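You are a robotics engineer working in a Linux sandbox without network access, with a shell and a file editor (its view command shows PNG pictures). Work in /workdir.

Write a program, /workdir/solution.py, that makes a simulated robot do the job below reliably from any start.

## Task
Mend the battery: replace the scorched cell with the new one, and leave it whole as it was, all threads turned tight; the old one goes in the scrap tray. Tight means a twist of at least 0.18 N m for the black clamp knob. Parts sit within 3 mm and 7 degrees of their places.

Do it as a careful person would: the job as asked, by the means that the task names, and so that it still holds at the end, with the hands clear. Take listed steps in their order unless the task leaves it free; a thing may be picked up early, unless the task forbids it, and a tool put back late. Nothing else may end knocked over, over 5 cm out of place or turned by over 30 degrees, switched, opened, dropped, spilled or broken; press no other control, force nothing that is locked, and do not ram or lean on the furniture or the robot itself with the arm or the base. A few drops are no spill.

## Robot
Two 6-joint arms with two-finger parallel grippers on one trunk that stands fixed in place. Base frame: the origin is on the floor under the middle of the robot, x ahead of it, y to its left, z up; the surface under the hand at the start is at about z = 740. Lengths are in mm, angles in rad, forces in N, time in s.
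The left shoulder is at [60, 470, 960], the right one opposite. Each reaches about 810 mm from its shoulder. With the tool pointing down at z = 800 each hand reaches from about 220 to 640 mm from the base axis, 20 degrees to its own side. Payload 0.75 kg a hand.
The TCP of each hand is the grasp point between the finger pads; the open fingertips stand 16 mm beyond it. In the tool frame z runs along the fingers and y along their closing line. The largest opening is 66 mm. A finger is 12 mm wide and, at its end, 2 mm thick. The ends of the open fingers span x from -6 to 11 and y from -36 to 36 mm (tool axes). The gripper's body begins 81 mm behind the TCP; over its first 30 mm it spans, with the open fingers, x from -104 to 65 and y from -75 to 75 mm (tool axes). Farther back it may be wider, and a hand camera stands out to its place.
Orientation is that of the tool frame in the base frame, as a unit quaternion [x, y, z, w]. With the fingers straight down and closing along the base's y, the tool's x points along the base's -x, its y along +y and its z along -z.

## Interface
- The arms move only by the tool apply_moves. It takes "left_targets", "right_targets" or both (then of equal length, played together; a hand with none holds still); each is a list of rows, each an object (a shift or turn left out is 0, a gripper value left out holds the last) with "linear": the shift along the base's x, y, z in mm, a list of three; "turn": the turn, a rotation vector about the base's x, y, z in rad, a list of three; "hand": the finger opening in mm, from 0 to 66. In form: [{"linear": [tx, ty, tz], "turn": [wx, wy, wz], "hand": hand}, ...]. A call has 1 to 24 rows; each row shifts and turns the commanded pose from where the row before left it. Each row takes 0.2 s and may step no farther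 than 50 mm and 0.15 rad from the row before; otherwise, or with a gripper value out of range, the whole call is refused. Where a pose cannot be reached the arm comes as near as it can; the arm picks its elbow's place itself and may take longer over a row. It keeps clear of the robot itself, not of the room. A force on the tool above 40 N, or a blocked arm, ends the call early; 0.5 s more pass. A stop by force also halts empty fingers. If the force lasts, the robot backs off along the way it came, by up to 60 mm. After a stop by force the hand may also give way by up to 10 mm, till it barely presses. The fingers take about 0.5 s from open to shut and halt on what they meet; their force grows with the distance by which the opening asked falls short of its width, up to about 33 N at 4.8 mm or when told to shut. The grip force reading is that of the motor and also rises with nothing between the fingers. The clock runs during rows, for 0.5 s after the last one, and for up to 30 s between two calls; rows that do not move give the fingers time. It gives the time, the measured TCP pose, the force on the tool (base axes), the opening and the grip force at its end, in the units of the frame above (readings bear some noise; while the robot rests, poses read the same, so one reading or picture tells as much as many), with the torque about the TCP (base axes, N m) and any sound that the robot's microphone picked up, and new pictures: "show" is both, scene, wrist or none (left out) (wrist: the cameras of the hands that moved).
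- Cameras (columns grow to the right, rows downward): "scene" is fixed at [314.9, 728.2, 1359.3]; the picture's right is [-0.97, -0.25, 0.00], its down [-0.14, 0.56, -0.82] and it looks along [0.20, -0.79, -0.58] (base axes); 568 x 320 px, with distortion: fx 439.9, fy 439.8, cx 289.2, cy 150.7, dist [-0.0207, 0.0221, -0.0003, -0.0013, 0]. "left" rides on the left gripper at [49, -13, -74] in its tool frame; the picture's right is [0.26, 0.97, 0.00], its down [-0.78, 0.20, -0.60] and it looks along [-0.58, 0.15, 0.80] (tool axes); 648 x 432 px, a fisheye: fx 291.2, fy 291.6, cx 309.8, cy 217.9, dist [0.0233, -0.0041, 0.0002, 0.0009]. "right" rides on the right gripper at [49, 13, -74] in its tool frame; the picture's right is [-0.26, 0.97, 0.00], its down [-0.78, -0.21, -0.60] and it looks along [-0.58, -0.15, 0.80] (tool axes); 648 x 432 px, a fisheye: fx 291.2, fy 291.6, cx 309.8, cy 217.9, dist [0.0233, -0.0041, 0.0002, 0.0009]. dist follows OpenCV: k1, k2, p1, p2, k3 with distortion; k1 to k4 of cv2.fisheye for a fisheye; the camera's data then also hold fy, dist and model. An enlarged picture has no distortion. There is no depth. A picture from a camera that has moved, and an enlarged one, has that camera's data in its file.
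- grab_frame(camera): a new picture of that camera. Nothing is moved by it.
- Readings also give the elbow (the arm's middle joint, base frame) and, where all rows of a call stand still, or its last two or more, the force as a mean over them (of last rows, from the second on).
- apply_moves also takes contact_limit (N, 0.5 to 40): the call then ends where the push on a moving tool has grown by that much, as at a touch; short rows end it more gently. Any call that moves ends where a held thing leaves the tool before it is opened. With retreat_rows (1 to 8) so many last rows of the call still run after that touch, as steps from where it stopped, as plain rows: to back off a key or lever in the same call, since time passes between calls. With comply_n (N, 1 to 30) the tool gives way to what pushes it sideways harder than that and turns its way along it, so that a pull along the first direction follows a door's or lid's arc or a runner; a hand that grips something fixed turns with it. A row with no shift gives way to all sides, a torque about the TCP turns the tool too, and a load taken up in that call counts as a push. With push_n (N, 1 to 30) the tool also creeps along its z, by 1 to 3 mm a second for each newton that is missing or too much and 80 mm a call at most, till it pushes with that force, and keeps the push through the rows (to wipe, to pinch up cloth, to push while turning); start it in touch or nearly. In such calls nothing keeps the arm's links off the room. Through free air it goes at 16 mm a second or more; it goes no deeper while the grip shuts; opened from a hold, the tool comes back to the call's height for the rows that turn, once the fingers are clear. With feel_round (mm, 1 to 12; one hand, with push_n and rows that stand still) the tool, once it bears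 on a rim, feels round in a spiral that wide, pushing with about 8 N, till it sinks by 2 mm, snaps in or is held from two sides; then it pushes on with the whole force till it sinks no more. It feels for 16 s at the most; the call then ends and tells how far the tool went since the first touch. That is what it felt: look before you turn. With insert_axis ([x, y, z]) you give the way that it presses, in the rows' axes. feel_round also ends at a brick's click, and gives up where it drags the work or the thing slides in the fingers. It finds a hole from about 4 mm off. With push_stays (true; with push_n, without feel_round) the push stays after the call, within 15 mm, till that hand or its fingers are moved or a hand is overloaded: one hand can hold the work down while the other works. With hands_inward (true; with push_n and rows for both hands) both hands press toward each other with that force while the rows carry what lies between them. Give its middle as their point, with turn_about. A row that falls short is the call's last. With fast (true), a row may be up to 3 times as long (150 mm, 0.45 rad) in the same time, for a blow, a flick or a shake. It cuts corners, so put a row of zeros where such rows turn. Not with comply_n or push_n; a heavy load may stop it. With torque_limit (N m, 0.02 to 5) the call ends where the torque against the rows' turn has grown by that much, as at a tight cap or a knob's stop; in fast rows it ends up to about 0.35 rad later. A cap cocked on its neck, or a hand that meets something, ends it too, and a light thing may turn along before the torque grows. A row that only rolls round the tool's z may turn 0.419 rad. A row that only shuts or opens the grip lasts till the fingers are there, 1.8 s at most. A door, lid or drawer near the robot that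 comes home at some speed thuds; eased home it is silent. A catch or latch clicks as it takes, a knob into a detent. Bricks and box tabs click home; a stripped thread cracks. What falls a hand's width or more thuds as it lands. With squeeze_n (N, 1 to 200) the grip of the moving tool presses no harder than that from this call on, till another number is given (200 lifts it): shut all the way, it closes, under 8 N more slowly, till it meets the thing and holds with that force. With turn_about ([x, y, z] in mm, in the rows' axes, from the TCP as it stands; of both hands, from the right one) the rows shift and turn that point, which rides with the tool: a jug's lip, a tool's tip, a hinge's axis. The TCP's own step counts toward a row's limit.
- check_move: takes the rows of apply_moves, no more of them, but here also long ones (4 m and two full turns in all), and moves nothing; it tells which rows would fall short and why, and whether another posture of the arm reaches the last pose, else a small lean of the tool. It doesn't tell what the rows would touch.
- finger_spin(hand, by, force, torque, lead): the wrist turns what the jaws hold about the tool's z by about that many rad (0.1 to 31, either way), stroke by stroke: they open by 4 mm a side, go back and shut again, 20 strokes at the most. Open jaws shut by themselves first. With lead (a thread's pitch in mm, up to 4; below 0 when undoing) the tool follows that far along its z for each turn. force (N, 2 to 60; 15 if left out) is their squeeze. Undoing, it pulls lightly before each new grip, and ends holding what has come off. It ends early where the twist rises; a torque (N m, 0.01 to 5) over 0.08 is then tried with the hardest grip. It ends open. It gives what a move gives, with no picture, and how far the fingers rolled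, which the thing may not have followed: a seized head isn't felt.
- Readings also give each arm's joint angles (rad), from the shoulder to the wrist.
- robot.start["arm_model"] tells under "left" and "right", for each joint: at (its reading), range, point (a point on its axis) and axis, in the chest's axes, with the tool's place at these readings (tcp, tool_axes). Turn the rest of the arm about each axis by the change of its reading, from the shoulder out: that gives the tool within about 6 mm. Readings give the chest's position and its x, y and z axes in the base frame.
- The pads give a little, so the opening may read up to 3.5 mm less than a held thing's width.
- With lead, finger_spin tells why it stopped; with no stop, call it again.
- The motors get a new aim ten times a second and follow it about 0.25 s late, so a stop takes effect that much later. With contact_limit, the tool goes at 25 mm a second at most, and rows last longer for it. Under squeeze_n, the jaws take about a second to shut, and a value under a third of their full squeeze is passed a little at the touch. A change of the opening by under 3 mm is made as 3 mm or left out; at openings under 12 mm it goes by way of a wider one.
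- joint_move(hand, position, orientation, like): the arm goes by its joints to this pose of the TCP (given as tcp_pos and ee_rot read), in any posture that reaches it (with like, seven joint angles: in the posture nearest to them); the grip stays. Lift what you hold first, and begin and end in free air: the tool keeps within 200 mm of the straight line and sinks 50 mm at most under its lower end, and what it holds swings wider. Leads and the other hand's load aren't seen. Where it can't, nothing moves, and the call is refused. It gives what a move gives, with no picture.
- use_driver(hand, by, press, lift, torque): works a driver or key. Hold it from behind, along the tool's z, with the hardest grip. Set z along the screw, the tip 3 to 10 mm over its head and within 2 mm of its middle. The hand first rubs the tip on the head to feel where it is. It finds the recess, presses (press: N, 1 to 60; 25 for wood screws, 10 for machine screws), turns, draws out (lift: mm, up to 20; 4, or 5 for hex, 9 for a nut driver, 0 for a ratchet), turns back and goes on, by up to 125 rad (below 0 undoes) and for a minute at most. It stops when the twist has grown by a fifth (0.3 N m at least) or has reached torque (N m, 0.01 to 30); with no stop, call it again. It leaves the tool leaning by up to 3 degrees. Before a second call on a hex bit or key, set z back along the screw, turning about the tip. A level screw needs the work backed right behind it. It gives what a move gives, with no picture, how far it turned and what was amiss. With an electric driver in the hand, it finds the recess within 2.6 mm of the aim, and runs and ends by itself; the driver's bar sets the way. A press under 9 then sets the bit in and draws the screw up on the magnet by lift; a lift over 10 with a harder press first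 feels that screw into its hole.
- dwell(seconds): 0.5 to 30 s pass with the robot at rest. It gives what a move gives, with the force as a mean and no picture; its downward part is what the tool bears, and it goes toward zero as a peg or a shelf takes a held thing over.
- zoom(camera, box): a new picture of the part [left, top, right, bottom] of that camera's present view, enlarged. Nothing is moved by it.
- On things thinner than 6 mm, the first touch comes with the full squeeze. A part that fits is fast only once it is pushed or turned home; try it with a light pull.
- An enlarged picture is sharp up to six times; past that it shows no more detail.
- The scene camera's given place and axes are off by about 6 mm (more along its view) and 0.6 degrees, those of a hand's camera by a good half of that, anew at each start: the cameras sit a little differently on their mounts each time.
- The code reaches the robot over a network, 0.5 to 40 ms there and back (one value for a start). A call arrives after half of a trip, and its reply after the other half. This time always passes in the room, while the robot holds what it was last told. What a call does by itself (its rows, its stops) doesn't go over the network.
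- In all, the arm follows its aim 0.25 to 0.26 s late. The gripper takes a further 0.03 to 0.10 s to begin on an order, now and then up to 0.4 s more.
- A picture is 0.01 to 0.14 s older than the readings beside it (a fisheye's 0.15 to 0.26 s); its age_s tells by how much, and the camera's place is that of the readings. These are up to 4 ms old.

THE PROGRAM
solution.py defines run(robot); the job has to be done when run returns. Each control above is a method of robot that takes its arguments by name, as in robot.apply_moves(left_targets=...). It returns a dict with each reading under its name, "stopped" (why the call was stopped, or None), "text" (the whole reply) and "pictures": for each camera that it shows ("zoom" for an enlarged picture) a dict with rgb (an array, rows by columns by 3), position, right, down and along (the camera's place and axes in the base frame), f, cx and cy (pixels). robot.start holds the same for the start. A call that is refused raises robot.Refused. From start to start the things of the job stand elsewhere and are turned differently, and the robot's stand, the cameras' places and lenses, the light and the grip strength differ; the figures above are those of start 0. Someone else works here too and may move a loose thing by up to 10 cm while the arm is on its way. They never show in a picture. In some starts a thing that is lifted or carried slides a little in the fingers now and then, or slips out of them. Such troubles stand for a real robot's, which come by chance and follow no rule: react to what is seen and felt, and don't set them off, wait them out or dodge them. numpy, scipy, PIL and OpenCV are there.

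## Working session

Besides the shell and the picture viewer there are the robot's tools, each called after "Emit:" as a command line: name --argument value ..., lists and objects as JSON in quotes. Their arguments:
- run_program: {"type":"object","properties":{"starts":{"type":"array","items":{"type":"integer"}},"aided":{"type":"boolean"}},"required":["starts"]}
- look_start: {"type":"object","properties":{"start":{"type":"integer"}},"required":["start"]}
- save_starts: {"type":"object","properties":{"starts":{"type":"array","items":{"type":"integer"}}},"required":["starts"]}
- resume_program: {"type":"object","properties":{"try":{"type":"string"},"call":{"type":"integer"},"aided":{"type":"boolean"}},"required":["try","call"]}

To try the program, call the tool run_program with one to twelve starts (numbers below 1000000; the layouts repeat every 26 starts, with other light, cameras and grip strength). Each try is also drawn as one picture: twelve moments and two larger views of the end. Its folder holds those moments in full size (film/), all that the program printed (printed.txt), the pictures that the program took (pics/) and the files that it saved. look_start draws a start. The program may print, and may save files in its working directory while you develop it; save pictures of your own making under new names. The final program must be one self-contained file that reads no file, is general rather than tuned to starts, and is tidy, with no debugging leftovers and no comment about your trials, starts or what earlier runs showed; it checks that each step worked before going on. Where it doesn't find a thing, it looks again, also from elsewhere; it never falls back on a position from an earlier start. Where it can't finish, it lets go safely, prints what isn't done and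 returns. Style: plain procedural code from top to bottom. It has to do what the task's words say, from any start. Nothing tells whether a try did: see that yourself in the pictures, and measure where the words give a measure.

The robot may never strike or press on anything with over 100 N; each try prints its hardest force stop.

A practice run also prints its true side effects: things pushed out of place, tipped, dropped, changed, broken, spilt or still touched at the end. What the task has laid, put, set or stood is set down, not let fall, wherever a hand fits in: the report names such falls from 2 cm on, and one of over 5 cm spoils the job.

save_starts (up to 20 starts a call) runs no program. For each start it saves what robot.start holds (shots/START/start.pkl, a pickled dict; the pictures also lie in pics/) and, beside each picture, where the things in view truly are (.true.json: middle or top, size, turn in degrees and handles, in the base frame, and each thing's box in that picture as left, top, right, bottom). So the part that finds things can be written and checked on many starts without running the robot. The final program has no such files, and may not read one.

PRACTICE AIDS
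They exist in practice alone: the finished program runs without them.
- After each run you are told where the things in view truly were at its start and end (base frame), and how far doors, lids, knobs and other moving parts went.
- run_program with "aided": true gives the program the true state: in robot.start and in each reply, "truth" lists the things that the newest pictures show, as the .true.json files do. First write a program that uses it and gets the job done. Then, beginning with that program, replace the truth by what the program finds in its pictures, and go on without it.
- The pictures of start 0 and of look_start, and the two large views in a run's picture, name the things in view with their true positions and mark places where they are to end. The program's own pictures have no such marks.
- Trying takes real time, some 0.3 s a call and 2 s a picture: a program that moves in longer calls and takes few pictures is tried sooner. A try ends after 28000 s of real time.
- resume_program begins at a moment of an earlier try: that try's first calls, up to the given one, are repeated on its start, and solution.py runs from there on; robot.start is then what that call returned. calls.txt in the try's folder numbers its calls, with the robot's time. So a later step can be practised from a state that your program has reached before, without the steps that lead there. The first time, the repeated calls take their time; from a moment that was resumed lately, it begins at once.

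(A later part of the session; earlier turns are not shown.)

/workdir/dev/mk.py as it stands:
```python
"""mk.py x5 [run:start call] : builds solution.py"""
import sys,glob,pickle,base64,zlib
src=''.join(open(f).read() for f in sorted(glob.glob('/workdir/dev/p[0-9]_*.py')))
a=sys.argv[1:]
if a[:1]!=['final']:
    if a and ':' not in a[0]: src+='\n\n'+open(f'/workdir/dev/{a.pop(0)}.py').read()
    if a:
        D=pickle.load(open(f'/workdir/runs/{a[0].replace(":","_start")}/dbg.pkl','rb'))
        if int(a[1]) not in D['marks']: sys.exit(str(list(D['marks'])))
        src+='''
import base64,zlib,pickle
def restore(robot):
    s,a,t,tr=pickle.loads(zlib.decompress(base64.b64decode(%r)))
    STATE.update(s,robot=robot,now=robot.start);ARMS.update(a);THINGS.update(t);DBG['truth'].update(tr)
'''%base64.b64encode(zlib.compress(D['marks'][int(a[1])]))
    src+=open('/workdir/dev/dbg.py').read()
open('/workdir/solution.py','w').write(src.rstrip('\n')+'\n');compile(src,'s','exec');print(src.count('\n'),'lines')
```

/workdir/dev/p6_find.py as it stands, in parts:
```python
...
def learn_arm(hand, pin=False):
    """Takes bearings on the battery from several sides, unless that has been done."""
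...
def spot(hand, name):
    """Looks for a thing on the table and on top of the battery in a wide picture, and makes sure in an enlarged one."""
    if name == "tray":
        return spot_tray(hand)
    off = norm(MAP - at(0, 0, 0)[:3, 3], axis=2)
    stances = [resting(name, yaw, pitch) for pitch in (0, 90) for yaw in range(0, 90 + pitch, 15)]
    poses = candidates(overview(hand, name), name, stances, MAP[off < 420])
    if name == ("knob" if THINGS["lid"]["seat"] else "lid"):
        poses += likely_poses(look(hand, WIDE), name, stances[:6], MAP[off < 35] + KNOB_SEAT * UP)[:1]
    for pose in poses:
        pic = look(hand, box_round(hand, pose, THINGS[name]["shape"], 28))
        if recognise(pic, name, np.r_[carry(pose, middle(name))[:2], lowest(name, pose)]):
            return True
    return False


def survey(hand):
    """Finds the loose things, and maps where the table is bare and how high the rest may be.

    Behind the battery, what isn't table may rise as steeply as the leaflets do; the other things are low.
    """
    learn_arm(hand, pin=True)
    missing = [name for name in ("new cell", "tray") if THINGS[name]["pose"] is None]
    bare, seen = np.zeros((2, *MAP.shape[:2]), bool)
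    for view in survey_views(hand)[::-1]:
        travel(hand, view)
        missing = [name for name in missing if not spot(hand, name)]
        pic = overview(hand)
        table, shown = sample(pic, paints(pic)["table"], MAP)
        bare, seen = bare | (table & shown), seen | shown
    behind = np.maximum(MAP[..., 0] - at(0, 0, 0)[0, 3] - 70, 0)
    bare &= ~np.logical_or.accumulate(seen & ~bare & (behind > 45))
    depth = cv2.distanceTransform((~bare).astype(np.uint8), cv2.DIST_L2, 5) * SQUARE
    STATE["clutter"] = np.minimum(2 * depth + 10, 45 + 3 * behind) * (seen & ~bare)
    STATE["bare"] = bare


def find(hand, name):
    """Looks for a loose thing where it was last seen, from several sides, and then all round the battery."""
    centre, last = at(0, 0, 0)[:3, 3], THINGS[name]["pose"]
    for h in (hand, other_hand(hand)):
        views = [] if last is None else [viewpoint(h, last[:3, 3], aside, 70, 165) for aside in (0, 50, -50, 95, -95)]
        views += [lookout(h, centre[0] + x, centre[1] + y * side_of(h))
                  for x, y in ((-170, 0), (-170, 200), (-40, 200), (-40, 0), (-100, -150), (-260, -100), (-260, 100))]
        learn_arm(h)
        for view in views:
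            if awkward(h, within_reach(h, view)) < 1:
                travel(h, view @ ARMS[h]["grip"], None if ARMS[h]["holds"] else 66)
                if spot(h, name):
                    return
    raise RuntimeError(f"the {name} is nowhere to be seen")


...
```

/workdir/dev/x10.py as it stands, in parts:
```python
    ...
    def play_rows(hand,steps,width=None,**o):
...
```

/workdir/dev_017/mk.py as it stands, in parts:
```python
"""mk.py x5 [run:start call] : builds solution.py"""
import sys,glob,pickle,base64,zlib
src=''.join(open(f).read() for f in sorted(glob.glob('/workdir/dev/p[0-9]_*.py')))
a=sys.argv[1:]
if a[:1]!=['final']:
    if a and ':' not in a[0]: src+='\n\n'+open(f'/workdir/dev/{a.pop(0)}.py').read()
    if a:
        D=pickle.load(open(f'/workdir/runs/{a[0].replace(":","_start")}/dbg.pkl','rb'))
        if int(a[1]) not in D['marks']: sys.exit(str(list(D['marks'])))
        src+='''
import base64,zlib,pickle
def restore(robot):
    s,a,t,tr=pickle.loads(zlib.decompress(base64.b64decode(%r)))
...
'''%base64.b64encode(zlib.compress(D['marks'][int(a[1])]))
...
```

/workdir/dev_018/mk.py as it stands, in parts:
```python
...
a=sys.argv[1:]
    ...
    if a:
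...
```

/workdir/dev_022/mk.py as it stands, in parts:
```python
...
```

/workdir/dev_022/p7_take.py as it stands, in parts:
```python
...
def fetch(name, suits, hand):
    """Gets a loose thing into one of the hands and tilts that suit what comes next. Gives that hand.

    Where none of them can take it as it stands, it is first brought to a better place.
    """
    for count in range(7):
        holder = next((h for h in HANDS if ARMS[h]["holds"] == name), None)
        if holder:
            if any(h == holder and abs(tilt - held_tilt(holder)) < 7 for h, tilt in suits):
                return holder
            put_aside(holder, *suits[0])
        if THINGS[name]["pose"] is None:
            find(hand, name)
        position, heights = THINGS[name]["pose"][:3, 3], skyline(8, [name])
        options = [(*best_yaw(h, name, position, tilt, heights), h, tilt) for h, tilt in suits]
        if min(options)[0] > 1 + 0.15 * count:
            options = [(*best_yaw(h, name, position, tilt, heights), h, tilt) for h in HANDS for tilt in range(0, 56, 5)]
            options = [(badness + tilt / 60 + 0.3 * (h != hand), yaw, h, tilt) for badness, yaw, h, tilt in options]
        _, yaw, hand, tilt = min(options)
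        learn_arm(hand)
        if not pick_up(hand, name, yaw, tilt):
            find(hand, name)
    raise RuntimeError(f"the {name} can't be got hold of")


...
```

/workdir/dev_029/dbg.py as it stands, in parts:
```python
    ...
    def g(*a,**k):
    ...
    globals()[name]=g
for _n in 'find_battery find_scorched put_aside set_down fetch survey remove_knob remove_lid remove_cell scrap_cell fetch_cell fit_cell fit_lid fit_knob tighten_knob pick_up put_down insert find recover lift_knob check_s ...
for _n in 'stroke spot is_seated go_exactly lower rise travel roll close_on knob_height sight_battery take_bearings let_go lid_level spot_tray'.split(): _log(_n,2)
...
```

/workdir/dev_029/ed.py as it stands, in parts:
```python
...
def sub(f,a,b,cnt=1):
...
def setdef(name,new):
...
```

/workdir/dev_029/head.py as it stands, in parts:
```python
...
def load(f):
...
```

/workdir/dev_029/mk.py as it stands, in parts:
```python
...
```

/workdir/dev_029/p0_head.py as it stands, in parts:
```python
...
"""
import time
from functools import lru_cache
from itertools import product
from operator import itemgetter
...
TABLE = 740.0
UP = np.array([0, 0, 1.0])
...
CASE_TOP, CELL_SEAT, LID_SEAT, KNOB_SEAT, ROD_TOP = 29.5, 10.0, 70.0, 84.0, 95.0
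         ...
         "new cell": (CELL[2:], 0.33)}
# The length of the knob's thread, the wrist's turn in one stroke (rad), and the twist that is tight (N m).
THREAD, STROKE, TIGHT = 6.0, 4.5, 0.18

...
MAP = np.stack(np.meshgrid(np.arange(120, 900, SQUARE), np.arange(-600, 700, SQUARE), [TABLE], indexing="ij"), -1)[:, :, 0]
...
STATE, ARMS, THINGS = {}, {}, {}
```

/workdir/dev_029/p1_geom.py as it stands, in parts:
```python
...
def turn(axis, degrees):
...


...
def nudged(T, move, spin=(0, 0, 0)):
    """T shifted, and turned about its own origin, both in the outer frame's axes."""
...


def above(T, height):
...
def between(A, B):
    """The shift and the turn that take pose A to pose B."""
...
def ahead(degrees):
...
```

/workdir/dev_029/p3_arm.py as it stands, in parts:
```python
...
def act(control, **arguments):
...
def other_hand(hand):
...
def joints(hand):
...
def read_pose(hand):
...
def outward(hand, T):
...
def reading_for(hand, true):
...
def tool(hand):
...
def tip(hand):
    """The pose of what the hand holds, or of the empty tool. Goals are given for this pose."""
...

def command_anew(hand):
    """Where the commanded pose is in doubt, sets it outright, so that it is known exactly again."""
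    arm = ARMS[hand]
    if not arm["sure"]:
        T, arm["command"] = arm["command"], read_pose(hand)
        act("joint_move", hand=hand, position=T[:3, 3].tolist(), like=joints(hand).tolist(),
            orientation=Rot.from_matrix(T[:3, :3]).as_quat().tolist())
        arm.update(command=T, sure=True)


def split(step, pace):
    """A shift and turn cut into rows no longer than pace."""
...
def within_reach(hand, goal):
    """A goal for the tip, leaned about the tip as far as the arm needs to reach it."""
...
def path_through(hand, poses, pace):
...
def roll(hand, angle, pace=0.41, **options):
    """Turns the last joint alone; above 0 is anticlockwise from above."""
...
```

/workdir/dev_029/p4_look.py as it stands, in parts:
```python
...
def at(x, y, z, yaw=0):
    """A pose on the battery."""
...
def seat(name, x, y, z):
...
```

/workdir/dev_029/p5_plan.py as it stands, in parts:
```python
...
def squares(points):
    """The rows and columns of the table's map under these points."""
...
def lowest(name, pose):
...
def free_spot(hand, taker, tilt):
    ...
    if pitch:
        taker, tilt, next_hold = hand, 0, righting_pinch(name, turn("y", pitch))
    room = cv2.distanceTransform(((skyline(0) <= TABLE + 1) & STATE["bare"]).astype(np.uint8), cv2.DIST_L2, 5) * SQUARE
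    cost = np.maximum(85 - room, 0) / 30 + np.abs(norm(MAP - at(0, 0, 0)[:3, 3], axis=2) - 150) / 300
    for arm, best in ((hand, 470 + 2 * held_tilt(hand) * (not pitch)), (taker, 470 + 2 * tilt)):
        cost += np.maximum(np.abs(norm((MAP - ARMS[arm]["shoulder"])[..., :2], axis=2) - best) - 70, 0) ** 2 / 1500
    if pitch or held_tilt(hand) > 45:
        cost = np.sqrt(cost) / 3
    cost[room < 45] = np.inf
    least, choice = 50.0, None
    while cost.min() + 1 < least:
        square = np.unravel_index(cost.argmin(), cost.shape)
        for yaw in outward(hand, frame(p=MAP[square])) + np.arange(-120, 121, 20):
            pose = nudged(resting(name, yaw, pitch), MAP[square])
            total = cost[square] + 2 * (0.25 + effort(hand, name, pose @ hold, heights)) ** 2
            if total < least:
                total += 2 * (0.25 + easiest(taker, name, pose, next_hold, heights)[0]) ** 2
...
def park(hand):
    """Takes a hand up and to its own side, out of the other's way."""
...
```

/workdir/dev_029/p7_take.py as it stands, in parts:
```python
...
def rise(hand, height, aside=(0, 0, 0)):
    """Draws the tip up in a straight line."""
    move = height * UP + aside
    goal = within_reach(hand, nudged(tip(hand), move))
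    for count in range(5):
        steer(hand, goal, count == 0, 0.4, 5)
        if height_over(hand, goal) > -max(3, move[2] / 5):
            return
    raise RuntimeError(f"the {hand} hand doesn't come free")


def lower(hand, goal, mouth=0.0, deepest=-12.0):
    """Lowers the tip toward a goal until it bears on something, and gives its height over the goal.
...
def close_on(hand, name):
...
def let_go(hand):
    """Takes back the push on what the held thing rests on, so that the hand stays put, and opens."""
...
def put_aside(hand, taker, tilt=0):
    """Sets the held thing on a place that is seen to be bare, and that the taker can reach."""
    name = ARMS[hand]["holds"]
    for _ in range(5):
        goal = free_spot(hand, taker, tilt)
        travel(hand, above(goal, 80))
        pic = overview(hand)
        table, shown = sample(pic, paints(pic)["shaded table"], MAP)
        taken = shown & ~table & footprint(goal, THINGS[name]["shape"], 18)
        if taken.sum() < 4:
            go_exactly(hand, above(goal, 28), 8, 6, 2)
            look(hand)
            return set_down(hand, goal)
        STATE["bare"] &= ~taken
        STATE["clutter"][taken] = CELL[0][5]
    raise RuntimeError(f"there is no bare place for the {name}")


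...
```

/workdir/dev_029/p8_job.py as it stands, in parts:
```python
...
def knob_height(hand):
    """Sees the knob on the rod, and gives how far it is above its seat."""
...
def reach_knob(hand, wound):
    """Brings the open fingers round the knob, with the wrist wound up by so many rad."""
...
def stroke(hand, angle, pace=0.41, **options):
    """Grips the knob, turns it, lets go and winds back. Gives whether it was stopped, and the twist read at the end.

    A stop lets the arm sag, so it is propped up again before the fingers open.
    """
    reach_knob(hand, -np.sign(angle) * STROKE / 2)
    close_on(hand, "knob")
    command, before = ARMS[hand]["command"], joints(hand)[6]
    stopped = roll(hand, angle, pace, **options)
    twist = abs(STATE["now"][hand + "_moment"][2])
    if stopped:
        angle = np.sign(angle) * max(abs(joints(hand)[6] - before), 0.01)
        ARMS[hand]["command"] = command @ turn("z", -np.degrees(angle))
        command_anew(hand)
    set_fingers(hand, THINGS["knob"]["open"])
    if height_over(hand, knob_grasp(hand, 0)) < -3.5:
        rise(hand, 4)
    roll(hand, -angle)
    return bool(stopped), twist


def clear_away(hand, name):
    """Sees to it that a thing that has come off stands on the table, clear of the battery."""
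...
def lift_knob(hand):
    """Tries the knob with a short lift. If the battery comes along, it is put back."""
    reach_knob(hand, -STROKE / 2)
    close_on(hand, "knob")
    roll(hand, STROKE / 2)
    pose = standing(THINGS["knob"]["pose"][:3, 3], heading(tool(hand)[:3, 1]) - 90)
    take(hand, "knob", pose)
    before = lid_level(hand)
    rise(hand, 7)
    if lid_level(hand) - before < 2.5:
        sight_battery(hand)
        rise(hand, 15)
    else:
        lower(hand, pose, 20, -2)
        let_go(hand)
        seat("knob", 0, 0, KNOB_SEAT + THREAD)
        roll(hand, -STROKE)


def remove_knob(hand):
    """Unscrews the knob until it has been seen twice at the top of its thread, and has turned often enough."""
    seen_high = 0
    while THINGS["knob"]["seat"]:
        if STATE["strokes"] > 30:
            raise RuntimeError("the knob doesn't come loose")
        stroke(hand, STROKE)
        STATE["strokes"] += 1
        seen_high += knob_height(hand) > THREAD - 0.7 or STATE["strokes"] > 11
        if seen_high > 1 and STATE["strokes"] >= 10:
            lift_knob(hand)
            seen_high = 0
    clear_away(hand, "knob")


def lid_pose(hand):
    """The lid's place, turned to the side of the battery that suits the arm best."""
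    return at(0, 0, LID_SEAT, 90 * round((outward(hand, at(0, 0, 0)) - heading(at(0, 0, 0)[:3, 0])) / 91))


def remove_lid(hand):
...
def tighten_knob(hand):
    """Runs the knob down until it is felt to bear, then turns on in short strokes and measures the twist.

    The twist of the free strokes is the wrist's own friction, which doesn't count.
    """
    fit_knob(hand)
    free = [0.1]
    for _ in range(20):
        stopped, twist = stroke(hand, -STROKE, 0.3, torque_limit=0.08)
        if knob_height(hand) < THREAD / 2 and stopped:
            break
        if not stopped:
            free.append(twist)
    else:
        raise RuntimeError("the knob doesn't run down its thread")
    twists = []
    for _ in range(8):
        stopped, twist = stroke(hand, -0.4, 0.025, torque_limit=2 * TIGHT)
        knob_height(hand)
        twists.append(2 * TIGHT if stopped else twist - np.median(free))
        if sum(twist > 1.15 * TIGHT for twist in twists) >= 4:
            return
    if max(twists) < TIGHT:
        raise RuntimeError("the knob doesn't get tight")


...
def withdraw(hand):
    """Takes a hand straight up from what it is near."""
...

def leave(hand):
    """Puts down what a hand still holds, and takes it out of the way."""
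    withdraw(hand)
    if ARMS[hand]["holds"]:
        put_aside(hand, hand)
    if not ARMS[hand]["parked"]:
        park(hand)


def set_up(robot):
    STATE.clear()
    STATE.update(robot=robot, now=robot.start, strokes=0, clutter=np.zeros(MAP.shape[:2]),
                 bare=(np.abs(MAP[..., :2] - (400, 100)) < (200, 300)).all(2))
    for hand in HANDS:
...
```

```bash
cd /workdir/dev && cat ed.py && python3 - <<'E'
from ed import *
setdef('sweep','''def command_for(hand, T):
    """The commanded pose that brings the tool to a true pose, leaned into reach. The arm's sag is allowed for."""
    arm = ARMS[hand]
    T = reading_for(hand, within_reach(hand, T @ arm["grip"]) @ inv(arm["grip"]))
    out, radius = outward(hand, T), norm((T[:3, 3] - arm["shoulder"])[:2])
    return nudged(T, 0.022 * radius * UP + 3 * ahead(out), 0.026 * ahead(out - 90))


def sweep(hand, goals, pace=25, width=None):
    """A plain move through free air, good to a centimetre."""
    arm, other = ARMS[hand], other_hand(hand)
    if not ARMS[other]["parked"]:
        park(other)
    arm["parked"] = False
    path = path_through(hand, [tool(hand)] + [within_reach(hand, T) @ inv(arm["grip"]) for T in goals], pace)
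    commands = [command_for(hand, T) for T in path]
    command_anew(hand, commands[0])
    commands[0] = arm["command"]
    steps = [row for A, B in zip(commands, commands[1:]) for row in split(np.concatenate(between(A, B)), 45)]
    play_rows(hand, steps[:-1] + [steps[-1] * share for share in (0.6, 0.3, 0.1)], width)
    command_anew(hand, commands[-1])
''')
setdef('command_anew','''def command_anew(hand, T):
    """Where the commanded pose is in doubt, sets it outright, so that it is known exactly again."""
    arm = ARMS[hand]
    if not arm["sure"]:
        arm["command"] = read_pose(hand)
        act("joint_move", hand=hand, position=T[:3, 3].tolist(), like=joints(hand).tolist(),
            orientation=Rot.from_matrix(T[:3, :3]).as_quat().tolist())
        arm.update(command=T, sure=True)
''')
sub('p8','''        ARMS[hand]["command"] = command @ turn("z", -np.degrees(angle))
        command_anew(hand)
''','''        command_anew(hand, command @ turn("z", -np.degrees(angle)))
''')
sub('p8','''    """Tries the knob with a short lift. If the battery comes along, it is put back."""
    reach_knob(hand, -STROKE / 2)
    close_on(hand, "knob")
    roll(hand, STROKE / 2)
''','''    """Tries the knob with a slight turn and a short lift. If the battery comes along, it is put back."""
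    roll(hand, STROKE / 2 - 0.25)
    reach_knob(hand, -0.25)
    close_on(hand, "knob")
    roll(hand, 0.25)
''')
sub('p8','''        seat("knob", 0, 0, KNOB_SEAT + THREAD)
        roll(hand, -STROKE)
''','''        seat("knob", 0, 0, KNOB_SEAT + THREAD)
        roll(hand, -STROKE / 2)
''')
setdef('remove_knob','''def remove_knob(hand):
    """Unscrews the knob until it has been seen twice at the top of its thread, and has turned often enough.

    Once it is loose it can catch on the thread's mouth, so the last strokes stop at a slight twist.
    """
    seen_high = 0
    while THINGS["knob"]["seat"]:
        if STATE["strokes"] > 30:
            raise RuntimeError("the knob doesn't come loose")
        if seen_high or STATE["strokes"] >= 9:
            stroke(hand, STROKE, 0.3, torque_limit=SNUG)
        else:
            stroke(hand, STROKE)
        STATE["strokes"] += 1
        seen_high += knob_height(hand) > THREAD - 0.7 or STATE["strokes"] > 11
        if seen_high > 1 and STATE["strokes"] >= 10:
            lift_knob(hand)
            seen_high = 0
    clear_away(hand, "knob")
''')
sub('p8','torque_limit=0.08','torque_limit=SNUG')
sub('p0','''and the twist that is tight (N m).
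THREAD, STROKE, TIGHT = 6.0, 4.5, 0.18''','''and the twists that are snug and tight (N m).
THREAD, STROKE, SNUG, TIGHT = 6.0, 4.5, 0.08, 0.18''')
sub('p6','''    """Looks for a thing on the table and on top of the battery in a wide picture, and makes sure in an enlarged one."""
''','''    """Looks for a thing on the table and on top of the battery in a wide picture, and makes sure in an enlarged one.

    The leaflets, which show pictures of the same things, are left out.
    """
''')
sub('p6','stances, MAP[off < 420])','stances, MAP[(off < 420) & (STATE["clutter"] < 70)])')
sub('p6','''    learn_arm(hand, pin=True)
    missing''','''    learn_arm(hand, pin=True)
    behind = np.maximum(MAP[..., 0] - at(0, 0, 0)[0, 3] - 70, 0)
    STATE["clutter"] = 3 * behind
    missing''')
sub('p6','''    behind = np.maximum(MAP[..., 0] - at(0, 0, 0)[0, 3] - 70, 0)
    bare &=''','''    bare &=''')
sub('p6','''        learn_arm(h)
        for view in views:''','''        ARMS[h]["error"] = np.zeros((2, 3))
        learn_arm(h)
        for view in views:''')
sub('p5','cost[room < 45] = np.inf','cost[room < (60 if name == "lid" else 45)] = np.inf')
sub('p7','''        STATE["bare"] &= ~taken
''','''        STATE["bare"][taken] = STATE["bare"][squares(goal[:3, 3])] = False
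''')
setdef('leave','''def leave(hand):
    """Puts down what a hand still holds, if need be on what is right below it, and takes the hand out of the way."""
    withdraw(hand)
    if ARMS[hand]["holds"]:
        with suppress(RuntimeError):
            put_aside(hand, hand)
    if ARMS[hand]["holds"]:
        lower(hand, above(tip(hand), TABLE - lowest(ARMS[hand]["holds"], tip(hand))))
        let_go(hand)
        withdraw(hand)
    if not ARMS[hand]["parked"]:
        park(hand)
''')
sub('p0','import time\n','import time\nfrom contextlib import suppress\n')
sub('p8','for count in range(5):\n        try','for count in range(7):\n        try')
E
cd /workdir; python3 - <<'E'
import json,glob
for s in range(26):
    T={}
    for f in glob.glob(f'shots/{s}/pics/*.true.json'):
        d=json.load(open(f))
        for t in (d if isinstance(d,list) else d.get('things',[])):
            if 'centre' in t: T.setdefault(t['name'],[]).append(t)
    b=T['battery case'][0]['centre'];g=lambda n:[int(T[n][0]['centre'][i]-b[i]) for i in (0,1)] if n in T else None
    L=min(T['leaflet'],key=lambda t:abs(t['centre'][1]-b[1]))
    print(s,b[:2],'cell',g('new cell'),'tray',g('scrap tray'),'leaflet',int(L['centre'][0]-b[0]),end=' | ')
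E
```

```text
import re,glob
def _f(f): return glob.glob('/workdir/dev/%s*.py'%f)[0]
def sub(f,a,b,cnt=1):
    f=_f(f);s=open(f).read();assert a in s,(f,a);open(f,'w').write(s.replace(a,b,cnt))
def setdef(name,new):
    for f in sorted(glob.glob('/workdir/dev/p[0-9]_*.py')):
        s=open(f).read();m=re.search(r'^def %s\(.*?(?=^def |^@|^# -----|\Z)'%name,s,re.S|re.M)
        if m:
            open(f,'w').write(s[:m.start()]+(new.strip('\n')+'\n\n\n' if new.strip() else '')+s[m.end():]);return
    raise Exception(name)Traceback (most recent call last):
  File "<stdin>", line 9, in <module>
KeyError: 'leaflet'
```

```bash
cd /workdir; python3 - <<'E'
import json,glob
for s in range(26):
    T={}
    for f in glob.glob(f'shots/{s}/pics/*.true.json'):
        d=json.load(open(f))
        for t in (d if isinstance(d,list) else d.get('things',[])):
            if 'centre' in t: T.setdefault(t['name'],[]).append(t)
    if 'battery case' not in T: continue
    b=T['battery case'][0]['centre'];g=lambda n:[int(T[n][0]['centre'][i]-b[i]) for i in (0,1)] if n in T else None
    print(s,[int(v) for v in b[:2]],'cell',g('new cell'),'tray',g('scrap tray'),end=' | ')
E
python3 dev/mk.py x10
```

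```text
0 [520, 155] cell [84, 26] tray [-56, -164] | 1 [470, 55] cell [-44, 165] tray [-74, -154] | 2 [470, 105] cell [-90, 26] tray [-118, -149] | 3 [470, 105] cell [-159, -57] tray [-22, -169] | 4 [520, 105] cell [-90, 4] tray [-107, -107] | 5 [470, -95] cell [-73, 156] tray None | 6 [470, 105] cell [75, 155] tray None | 7 [470, 55] cell [-121, 93] tray [-153, -57] | 8 [520, 105] cell [-75, 98] tray None | 9 [520, 105] cell [109, 48] tray [70, -167] | 10 [520, 155] cell [-44, 164] tray [-41, -138] | 11 [470, 105] cell [-61, 121] tray [80, -145] | 12 [520, 105] cell [-147, 102] tray [-62, -145] | 13 [470, 105] cell [73, -56] tray [3, -159] | 14 [470, 55] cell [109, -55] tray [62, -162] | 15 [470, 55] cell [-109, 182] tray None | 16 [470, 105] cell [-110, -86] tray [-3, -151] | 17 [470, 105] cell [-62, 84] tray [-15, -154] | 18 [470, 105] cell [-104, 13] tray [-24, -160] | 20 [470, 105] cell [-56, -101] tray [-123, 12] | 21 [520, 155] cell [86, -5] tray [-46, -162] | 22 [470, 55] cell [-67, 136] tray [-28, -170] | 23 [520, 155] cell [-80, 246] tray [0, -149] | 24 [520, 155] cell [57, 85] tray [20, -152] | 25 [520, 155] cell [112, -57] tray [-120, -11] | 1915 lines
```

```bash
cd /workdir/dev && python3 - <<'E'
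from ed import *
sub('p6','''    behind = np.maximum(MAP[..., 0] - at(0, 0, 0)[0, 3] - 70, 0)
    STATE["clutter"] = 3 * behind
''','''    behind = STATE["clutter"] = np.maximum(MAP[..., 0] - at(0, 0, 0)[0, 3] - 70, 0)
''')
E
cd ..; python3 dev/mk.py x10
```

```text
1914 lines
```

Emit:
run_program --starts '[74,79,81,82,83,84,85,86]' --aided true

```text
start 74: the program ran to its end; ended at 1114 s after 726 calls; force stops 0; side effects: none; picture: runs/034_start74/film.png
truly, at the start (base frame, mm): green cell middle [484.0, 41.0, 782.0], turned -90.0 degrees; green cell middle [456.0, 69.0, 782.0], turned -90.0 degrees; new cell middle [403.0, 191.0, 772.0], turned -157.0 degrees; blue contact lid middle [470.0, 55.0, 817.0], turned -90.0 degrees; black clamp knob middle [470.0, 55.0, 832.0], turned -90.0 degrees; scorched cell middle [456.0, 41.0, 782.0], turned -90.0 degrees; scrap top [442.0, -115.0, 744.0], turned -85.0 degrees; scrap tray middle [442.0, -115.0, 754.0], turned -85.0 degrees; battery case middle [470.0, 55.0, 790.0], turned -90.0 degrees; cell stand middle [490.0, 195.0, 750.0], turned -90.0 degrees; brass contact ring middle [520.0, -270.0, 744.0], turned -90.0 degrees; ball bearing middle [485.0, -335.0, 745.0], turned -90.0 degrees; blue blade fuse middle [468.0, 376.0, 758.0], turned -90.0 degrees; blue spacer middle [595.0, -270.0, 744.0], turned -90.0 degrees; brass contact ring middle [555.0, -335.0, 744.0], turned -90.0 degrees; ball bearing middle [485.0, -405.0, 745.0], turned -90.0 degrees
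truly, at the end (base frame, mm): green cell middle [484.0, 69.0, 782.0], turned -90.0 degrees; green cell middle [484.0, 41.0, 782.0], turned -90.0 degrees; green cell middle [456.0, 69.0, 782.0], turned -90.0 degrees; new cell middle [403.0, 191.0, 772.0], turned -157.0 degrees; blue contact lid middle [470.0, 55.0, 817.0], turned -91.0 degrees; black clamp knob middle [478.0, 50.0, 837.0], turned -23.0 degrees; scorched cell middle [456.0, 41.0, 782.0], turned -90.0 degrees; scrap top [442.0, -115.0, 744.0], turned -85.0 degrees; blue blade fuse middle [468.0, 376.0, 758.0], turned -90.0 degrees; red blade fuse middle [468.0, 428.0, 758.0], turned -90.0 degrees; ball bearing middle [485.0, -335.0, 745.0], turned -90.0 degrees; ball bearing middle [485.0, -405.0, 745.0], turned -90.0 degrees; yellow blade fuse middle [468.0, 480.0, 758.0], turned -90.0 degrees; green terminal plug middle [520.0, 376.0, 757.0], turned -90.0 degrees; brass contact ring middle [520.0, -270.0, 744.0], turned -90.0 degrees; green terminal plug middle [520.0, 428.0, 757.0], turned 90.0 degrees

start 79: the program ran to its end; ended at 767 s after 520 calls; force stops 0; side effects: none; picture: runs/034_start79/film.png
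truly, at the start (base frame, mm): green cell middle [484.0, 69.0, 782.0], turned -90.0 degrees; green cell middle [456.0, 69.0, 782.0], turned -90.0 degrees; new cell middle [426.0, 220.0, 772.0], turned -28.0 degrees; blue contact lid middle [470.0, 55.0, 817.0], turned -90.0 degrees; black clamp knob middle [470.0, 55.0, 832.0], turned -90.0 degrees; scorched cell middle [456.0, 41.0, 782.0], turned -90.0 degrees; scrap top [396.0, -99.0, 744.0], turned -107.0 degrees; scrap tray middle [396.0, -99.0, 754.0], turned -107.0 degrees; cell stand middle [490.0, 195.0, 750.0], turned -90.0 degrees; battery case middle [470.0, 55.0, 790.0], turned -90.0 degrees; blue blade fuse middle [468.0, 376.0, 758.0], turned -90.0 degrees; green terminal plug middle [520.0, 376.0, 757.0], turned -90.0 degrees; red blade fuse middle [468.0, 428.0, 758.0], turned -90.0 degrees; leaflet middle [661.0, 73.0, 873.0], turned -97.0 degrees; brass contact ring middle [520.0, -270.0, 744.0], turned -90.0 degrees
truly, at the end (base frame, mm): green cell middle [484.0, 69.0, 782.0], turned -90.0 degrees; green cell middle [484.0, 41.0, 782.0], turned -90.0 degrees; green cell middle [456.0, 69.0, 782.0], turned -91.0 degrees; new cell middle [456.0, 41.0, 782.0], turned 57.0 degrees; blue contact lid middle [469.0, 55.0, 817.0], turned -89.0 degrees; black clamp knob middle [470.0, 55.0, 832.0], turned -36.0 degrees; scorched cell middle [394.0, -66.0, 776.0], turned 165.0 degrees; scrap top [396.0, -99.0, 744.0], turned -107.0 degrees; blue blade fuse middle [468.0, 376.0, 758.0], turned -90.0 degrees; ball bearing middle [485.0, -335.0, 745.0], turned -90.0 degrees; ball bearing middle [485.0, -405.0, 745.0], turned -90.0 degrees; green terminal plug middle [520.0, 376.0, 757.0], turned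 -90.0 degrees; brass contact ring middle [520.0, -270.0, 744.0], turned -90.0 degrees; cell stand middle [490.0, 195.0, 750.0], turned -90.0 degrees; slotted pad middle [520.0, 428.0, 747.0], turned -90.0 degrees; scrap tray middle [396.0, -99.0, 754.0], turned -107.0 degrees

start 81: the program ran to its end; ended at 874 s after 553 calls; force stops 0; side effects: none; picture: runs/034_start81/film.png
truly, at the start (base frame, mm): green cell middle [484.0, 119.0, 782.0], turned -90.0 degrees; green cell middle [456.0, 119.0, 782.0], turned -90.0 degrees; new cell middle [311.0, 48.0, 772.0], turned -125.0 degrees; blue contact lid middle [470.0, 105.0, 817.0], turned -90.0 degrees; black clamp knob middle [470.0, 105.0, 832.0], turned -90.0 degrees; scorched cell middle [456.0, 91.0, 782.0], turned -90.0 degrees; scrap top [448.0, -64.0, 744.0], turned -96.0 degrees; scrap tray middle [448.0, -64.0, 754.0], turned -96.0 degrees; battery case middle [470.0, 105.0, 790.0], turned -90.0 degrees; brass contact ring middle [520.0, -220.0, 744.0], turned -90.0 degrees; ball bearing middle [485.0, -285.0, 745.0], turned -90.0 degrees; blue spacer middle [595.0, -220.0, 744.0], turned -90.0 degrees; ball bearing middle [485.0, -355.0, 745.0], turned -90.0 degrees; cell stand middle [490.0, 245.0, 750.0], turned -90.0 degrees; red spacer middle [625.0, -285.0, 744.0], turned -90.0 degrees; leaflet middle [734.0, 89.0, 873.0], turned -90.0 degrees
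truly, at the end (base frame, mm): green cell middle [484.0, 119.0, 782.0], turned -90.0 degrees; green cell middle [484.0, 91.0, 782.0], turned -90.0 degrees; green cell middle [456.0, 119.0, 782.0], turned -91.0 degrees; new cell middle [456.0, 91.0, 782.0], turned -172.0 degrees; blue contact lid middle [469.0, 105.0, 817.0], turned -90.0 degrees; black clamp knob middle [470.0, 105.0, 832.0], turned 5.0 degrees; scorched cell middle [438.0, -33.0, 776.0], turned 165.0 degrees; scrap top [448.0, -64.0, 744.0], turned -96.0 degrees; ball bearing middle [485.0, -355.0, 745.0], turned -90.0 degrees; blue blade fuse middle [468.0, 426.0, 758.0], turned -90.0 degrees; ball bearing middle [485.0, -285.0, 745.0], turned -90.0 degrees; cell stand middle [490.0, 245.0, 750.0], turned -90.0 degrees; red blade fuse middle [468.0, 478.0, 758.0], turned -90.0 degrees; green terminal plug middle [520.0, 426.0, 757.0], turned -90.0 degrees; brass contact ring middle [520.0, -220.0, 744.0], turned -90.0 degrees; brass contact ring middle [555.0, -355.0, 744.0], turned -90.0 degrees

start 82: the program ran to its end; ended at 727 s after 484 calls; force stops 0; side effects: none; picture: runs/034_start82/film.png
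truly, at the start (base frame, mm): green cell middle [534.0, 119.0, 782.0], turned -90.0 degrees; green cell middle [534.0, 91.0, 782.0], turned -90.0 degrees; green cell middle [506.0, 119.0, 782.0], turned -90.0 degrees; new cell middle [430.0, 109.0, 772.0], turned 162.0 degrees; blue contact lid middle [520.0, 105.0, 817.0], turned -90.0 degrees; black clamp knob middle [520.0, 105.0, 832.0], turned -90.0 degrees; scorched cell middle [506.0, 91.0, 782.0], turned -90.0 degrees; scrap top [413.0, -3.0, 744.0], turned -111.0 degrees; scrap tray middle [413.0, -3.0, 754.0], turned -111.0 degrees; battery case middle [520.0, 105.0, 790.0], turned -90.0 degrees; cell stand middle [540.0, 245.0, 750.0], turned -90.0 degrees
truly, at the end (base frame, mm): green cell middle [534.0, 119.0, 782.0], turned -90.0 degrees; green cell middle [534.0, 91.0, 782.0], turned -89.0 degrees; green cell middle [506.0, 119.0, 782.0], turned -90.0 degrees; new cell middle [506.0, 91.0, 782.0], turned -113.0 degrees; blue contact lid middle [520.0, 105.0, 817.0], turned -89.0 degrees; black clamp knob middle [520.0, 105.0, 832.0], turned -126.0 degrees; scorched cell middle [410.0, 32.0, 776.0], turned -179.0 degrees; scrap top [413.0, -3.0, 744.0], turned -111.0 degrees; ball bearing middle [535.0, -355.0, 745.0], turned -90.0 degrees; ball bearing middle [535.0, -285.0, 745.0], turned -90.0 degrees; cell stand middle [540.0, 245.0, 750.0], turned -90.0 degrees; green terminal plug middle [570.0, 426.0, 757.0], turned -90.0 degrees; brass contact ring middle [570.0, -220.0, 744.0], turned -90.0 degrees; battery case middle [520.0, 105.0, 790.0], turned -91.0 degrees; slotted pad middle [570.0, 478.0, 747.0], turned -90.0 degrees; brass contact ring middle [605.0, -355.0, 744.0], turned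 -90.0 degrees

start 83: the program ran to its end; ended at 843 s after 541 calls; force stops 0; side effects: none; picture: runs/034_start83/film.png
truly, at the start (base frame, mm): green cell middle [484.0, -109.0, 782.0], turned -90.0 degrees; green cell middle [456.0, -81.0, 782.0], turned -90.0 degrees; new cell middle [397.0, 61.0, 772.0], turned -177.0 degrees; blue contact lid middle [470.0, -95.0, 817.0], turned -90.0 degrees; black clamp knob middle [470.0, -95.0, 832.0], turned -90.0 degrees; scorched cell middle [456.0, -109.0, 782.0], turned -90.0 degrees; scrap top [596.0, -100.0, 744.0], turned 85.0 degrees; cell stand middle [490.0, 45.0, 750.0], turned -90.0 degrees; battery case middle [470.0, -95.0, 790.0], turned -90.0 degrees; blue blade fuse middle [468.0, 226.0, 758.0], turned -90.0 degrees; green terminal plug middle [520.0, 226.0, 757.0], turned -90.0 degrees; red blade fuse middle [468.0, 278.0, 758.0], turned -90.0 degrees; green terminal plug middle [520.0, 278.0, 757.0], turned 90.0 degrees; orange terminal plug middle [576.0, 226.0, 757.0], turned -90.0 degrees; slotted pad middle [520.0, 278.0, 747.0], turned -90.0 degrees; yellow blade fuse middle [468.0, 330.0, 758.0], turned -90.0 degrees
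truly, at the end (base frame, mm): green cell middle [484.0, -109.0, 782.0], turned -91.0 degrees; green cell middle [456.0, -81.0, 782.0], turned -90.0 degrees; new cell middle [456.0, -109.0, 782.0], turned -93.0 degrees; blue contact lid middle [471.0, -95.0, 817.0], turned 90.0 degrees; black clamp knob middle [470.0, -95.0, 832.0], turned -74.0 degrees; scorched cell middle [580.0, -130.0, 776.0], turned -104.0 degrees; scrap top [597.0, -100.0, 744.0], turned 85.0 degrees; yellow blade fuse middle [468.0, 330.0, 758.0], turned -90.0 degrees; red blade fuse middle [468.0, 278.0, 758.0], turned -90.0 degrees; blue blade fuse middle [468.0, 226.0, 758.0], turned -90.0 degrees; green terminal plug middle [520.0, 330.0, 757.0], turned -90.0 degrees; green terminal plug middle [520.0, 278.0, 757.0], turned 90.0 degrees; slotted pad middle [520.0, 278.0, 747.0], turned -90.0 degrees; green terminal plug middle [520.0, 226.0, 757.0], turned -90.0 degrees; brass contact ring middle [520.0, -420.0, 744.0], turned -90.0 degrees; ball bearing middle [485.0, -485.0, 745.0], turned -90.0 degrees

start 84: the program ran to its end; ended at 617 s after 408 calls; force stops 0; side effects: none; picture: runs/034_start84/film.png
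truly, at the start (base frame, mm): green cell middle [484.0, 119.0, 782.0], turned -90.0 degrees; green cell middle [484.0, 91.0, 782.0], turned -90.0 degrees; green cell middle [456.0, 119.0, 782.0], turned -90.0 degrees; new cell middle [545.0, 260.0, 772.0], turned -169.0 degrees; blue contact lid middle [470.0, 105.0, 817.0], turned -90.0 degrees; black clamp knob middle [470.0, 105.0, 832.0], turned -90.0 degrees; scorched cell middle [456.0, 91.0, 782.0], turned -90.0 degrees; scrap top [497.0, -65.0, 744.0], turned -87.0 degrees; scrap tray middle [497.0, -65.0, 754.0], turned -87.0 degrees; brass contact ring middle [520.0, -220.0, 744.0], turned -90.0 degrees; cell stand middle [490.0, 245.0, 750.0], turned -90.0 degrees; battery case middle [470.0, 105.0, 790.0], turned -90.0 degrees; ball bearing middle [485.0, -285.0, 745.0], turned -90.0 degrees; blue blade fuse middle [468.0, 426.0, 758.0], turned -90.0 degrees; blue spacer middle [595.0, -220.0, 744.0], turned -90.0 degrees; brass contact ring middle [555.0, -285.0, 744.0], turned -90.0 degrees
truly, at the end (base frame, mm): green cell middle [484.0, 119.0, 782.0], turned -91.0 degrees; green cell middle [484.0, 91.0, 782.0], turned -90.0 degrees; green cell middle [456.0, 119.0, 782.0], turned -90.0 degrees; new cell middle [456.0, 91.0, 782.0], turned -122.0 degrees; blue contact lid middle [470.0, 105.0, 817.0], turned -89.0 degrees; black clamp knob middle [470.0, 105.0, 832.0], turned -89.0 degrees; scorched cell middle [481.0, -37.0, 776.0], turned 180.0 degrees; scrap top [497.0, -65.0, 744.0], turned -87.0 degrees; blue blade fuse middle [468.0, 426.0, 758.0], turned -90.0 degrees; ball bearing middle [485.0, -355.0, 745.0], turned -90.0 degrees; ball bearing middle [485.0, -285.0, 745.0],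 turned -90.0 degrees; cell stand middle [490.0, 245.0, 750.0], turned -90.0 degrees; red blade fuse middle [468.0, 478.0, 758.0], turned -90.0 degrees; green terminal plug middle [520.0, 426.0, 757.0], turned -90.0 degrees; brass contact ring middle [520.0, -220.0, 744.0], turned -90.0 degrees; yellow blade fuse middle [468.0, 530.0, 758.0], turned -90.0 degrees

start 85: the program ran to its end; ended at 1100 s after 684 calls; force stops 0; side effects: none; picture: runs/034_start85/film.png
truly, at the start (base frame, mm): green cell middle [484.0, 41.0, 782.0], turned -90.0 degrees; green cell middle [456.0, 69.0, 782.0], turned -90.0 degrees; new cell middle [349.0, 148.0, 772.0], turned 72.0 degrees; blue contact lid middle [470.0, 55.0, 817.0], turned -90.0 degrees; black clamp knob middle [470.0, 55.0, 832.0], turned -90.0 degrees; scorched cell middle [456.0, 41.0, 782.0], turned -90.0 degrees; scrap top [317.0, -2.0, 744.0], turned 1.0 degrees; scrap tray middle [317.0, -2.0, 754.0], turned 1.0 degrees; brass contact ring middle [520.0, -270.0, 744.0], turned -90.0 degrees; battery case middle [470.0, 55.0, 790.0], turned -90.0 degrees; ball bearing middle [485.0, -335.0, 745.0], turned -90.0 degrees; cell stand middle [490.0, 195.0, 750.0], turned -90.0 degrees; blue spacer middle [595.0, -270.0, 744.0], turned -90.0 degrees; brass contact ring middle [555.0, -335.0, 744.0], turned -90.0 degrees; ball bearing middle [485.0, -405.0, 745.0], turned -90.0 degrees; red spacer middle [625.0, -335.0, 744.0], turned -90.0 degrees
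truly, at the end (base frame, mm): green cell middle [484.0, 69.0, 782.0], turned -90.0 degrees; green cell middle [484.0, 41.0, 782.0], turned -90.0 degrees; green cell middle [456.0, 69.0, 782.0], turned -85.0 degrees; new cell middle [456.0, 41.0, 782.0], turned 171.0 degrees; blue contact lid middle [470.0, 55.0, 817.0], turned 91.0 degrees; black clamp knob middle [470.0, 55.0, 832.0], turned 170.0 degrees; scorched cell middle [268.0, 11.0, 776.0], turned 93.0 degrees; scrap top [308.0, -2.0, 744.0], turned 1.0 degrees; blue blade fuse middle [468.0, 376.0, 758.0], turned -90.0 degrees; red blade fuse middle [468.0, 428.0, 758.0], turned -90.0 degrees; ball bearing middle [485.0, -335.0, 745.0], turned -90.0 degrees; ball bearing middle [485.0, -405.0, 745.0], turned -90.0 degrees; yellow blade fuse middle [468.0, 480.0, 758.0], turned -90.0 degrees; green terminal plug middle [520.0, 376.0, 757.0], turned -90.0 degrees; brass contact ring middle [520.0, -270.0, 744.0], turned -90.0 degrees; green terminal plug middle [520.0, 428.0, 757.0], turned 90.0 degrees

start 86: the program ran to its end; ended at 989 s after 731 calls; force stops 0; side effects: none; picture: runs/034_start86/film.png
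truly, at the start (base frame, mm): green cell middle [534.0, 119.0, 782.0], turned -90.0 degrees; green cell middle [506.0, 119.0, 782.0], turned -90.0 degrees; new cell middle [445.0, 203.0, 772.0], turned 36.0 degrees; blue contact lid middle [520.0, 105.0, 817.0], turned -90.0 degrees; black clamp knob middle [520.0, 105.0, 832.0], turned -90.0 degrees; scorched cell middle [506.0, 91.0, 782.0], turned -90.0 degrees; scrap top [636.0, 90.0, 744.0], turned -78.0 degrees; cell stand middle [540.0, 245.0, 750.0], turned -90.0 degrees; battery case middle [520.0, 105.0, 790.0], turned -90.0 degrees; blue blade fuse middle [518.0, 426.0, 758.0], turned -90.0 degrees; red blade fuse middle [518.0, 478.0, 758.0], turned -90.0 degrees; green terminal plug middle [570.0, 426.0, 757.0], turned -90.0 degrees; green terminal plug middle [570.0, 478.0, 757.0], turned 90.0 degrees; yellow blade fuse middle [518.0, 530.0, 758.0], turned -90.0 degrees; slotted pad middle [570.0, 478.0, 747.0], turned -90.0 degrees; orange terminal plug middle [626.0, 426.0, 757.0], turned -90.0 degrees
truly, at the end (base frame, mm): green cell middle [534.0, 119.0, 782.0], turned -98.0 degrees; green cell middle [534.0, 91.0, 782.0], turned -92.0 degrees; green cell middle [506.0, 119.0, 782.0], turned -96.0 degrees; new cell middle [506.0, 91.0, 782.0], turned 122.0 degrees; blue contact lid middle [451.0, 314.0, 747.0], turned -31.0 degrees; black clamp knob middle [381.0, 53.0, 748.0], turned -54.0 degrees; scorched cell middle [615.0, 117.0, 776.0], turned -150.0 degrees; scrap top [636.0, 90.0, 744.0], turned -78.0 degrees; blue blade fuse middle [518.0, 426.0, 758.0], turned -90.0 degrees; ball bearing middle [535.0, -355.0, 745.0], turned -90.0 degrees; ball bearing middle [535.0, -285.0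, 745.0], turned -90.0 degrees; cell stand middle [540.0, 245.0, 750.0], turned -90.0 degrees; red blade fuse middle [518.0, 478.0, 758.0], turned -90.0 degrees; green terminal plug middle [570.0, 426.0, 757.0], turned -90.0 degrees; yellow blade fuse middle [518.0, 530.0, 758.0], turned -90.0 degrees; green terminal plug middle [570.0, 478.0, 757.0], turned 90.0 degrees
```

```bash
cd /workdir; dev/sm 034 | grep -v 'not sighted'
```

```text
== 034_start74/printed.txt
!! plan {'old cell': 4, 'knob': 2}
!! fake slip knob 112 [  4.  -3. 115.]
Mishap: the knob has slipped out of the fingers.
Mishap: the knob is out of reach.
Mishap: the knob isn't on the rod.
Mishap: the knob isn't on the rod.
Mishap: the knob isn't on the rod.
Mishap: the knob isn't on the rod.
Mishap: the knob isn't on the rod.
Not done: taking the knob off; taking the lid off; putting the scorched cell in the scrap tray; putting the new cell in; putting the lid on; screwing 

== 034_start79/printed.txt
!! plan {'knob': 2, 'lid': 3}
!! fake slip knob 114 [ -2.   2. 104.]
Mishap: the knob has slipped out of the fingers.
!! fake slip lid 200 [ 3. -0. 88.]
Mishap: the lid has slipped out of the fingers.
The battery is mended.
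F0.4 F0.22 F0.43 F0.39 F0.4 
== 034_start81/printed.txt
!! plan {'new cell': 3, 'knob': 3}
!! fake slip knob 114 [-127.   81.  113.]
Mishap: the knob has slipped out of the fingers.
!! fake slip new cell 256 [-30. -25.  61.]
Mishap: the new cell has slipped out of the fingers.
The battery is mended.
F0.39 F0.39 F0.37 F0.34 
== 034_start82/printed.txt
!! plan {'lid2': 1, 'lid': 2}
!! fake slip lid 159 [-2.  1. 96.]
Mishap: the lid has slipped out of the fingers.
!! fake slip lid2 299 [-124.  212.    8.]
The battery is mended.
F0.4 F0.33 F0.33 F0.36 
== 034_start83/printed.txt
!! plan {'lid': 3, 'new cell': 2}
!! fake slip lid 139 [-47.  25. 115.]
Mishap: the lid has slipped out of the fingers.
!! fake slip new cell 301 [-72. 120.  73.]
Mishap: the new cell has slipped out of the fingers.
The battery is mended.
F0.33 T0.08 T0.08 T0.03 
== 034_start84/printed.txt
!! plan {'new cell': 2, 'lid': 6}
!! fake slip lid 142 [-138.   61.    3.]
!! fake slip new cell 200 [ 75. 157.  15.]
The battery is mended.
F0.29 F0.4 F0.36 F0.39 T0.07 
== 034_start85/printed.txt
!! plan {'old cell': 4, 'knob': 3}
Mishap: the knob isn't on the rod.
!! fake slip knob 146 [-175.   47.   25.]
Mishap: the knob has slipped out of the fingers.
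Mishap: the lid has slipped out of the fingers.
!! fake slip old cell 210 [-48. -28.  82.]
Mishap: the old cell has slipped out of the fingers.
The battery is mended.
F0.42 F0.39 F0.36 F0.36 
== 034_start86/printed.txt
!! plan {'new cell': 3, 'old cell': 4}
!! fake slip old cell 164 [-22. -27.  53.]
Mishap: the old cell has slipped out of the fingers.
!! fake slip new cell 288 [-15. -13.  40.]
Mishap: the lid doesn't go into its place.
Mishap: the lid doesn't go into its place.
Mishap: the left hand meets something.
Mishap: the left hand meets something.
Mishap: the left hand meets something.
Mishap: the left hand meets something.
Mishap: the left hand meets something.
Not done: putting the lid on; screwing the knob tight; making sure that the scorched cell is still in the tray.
```

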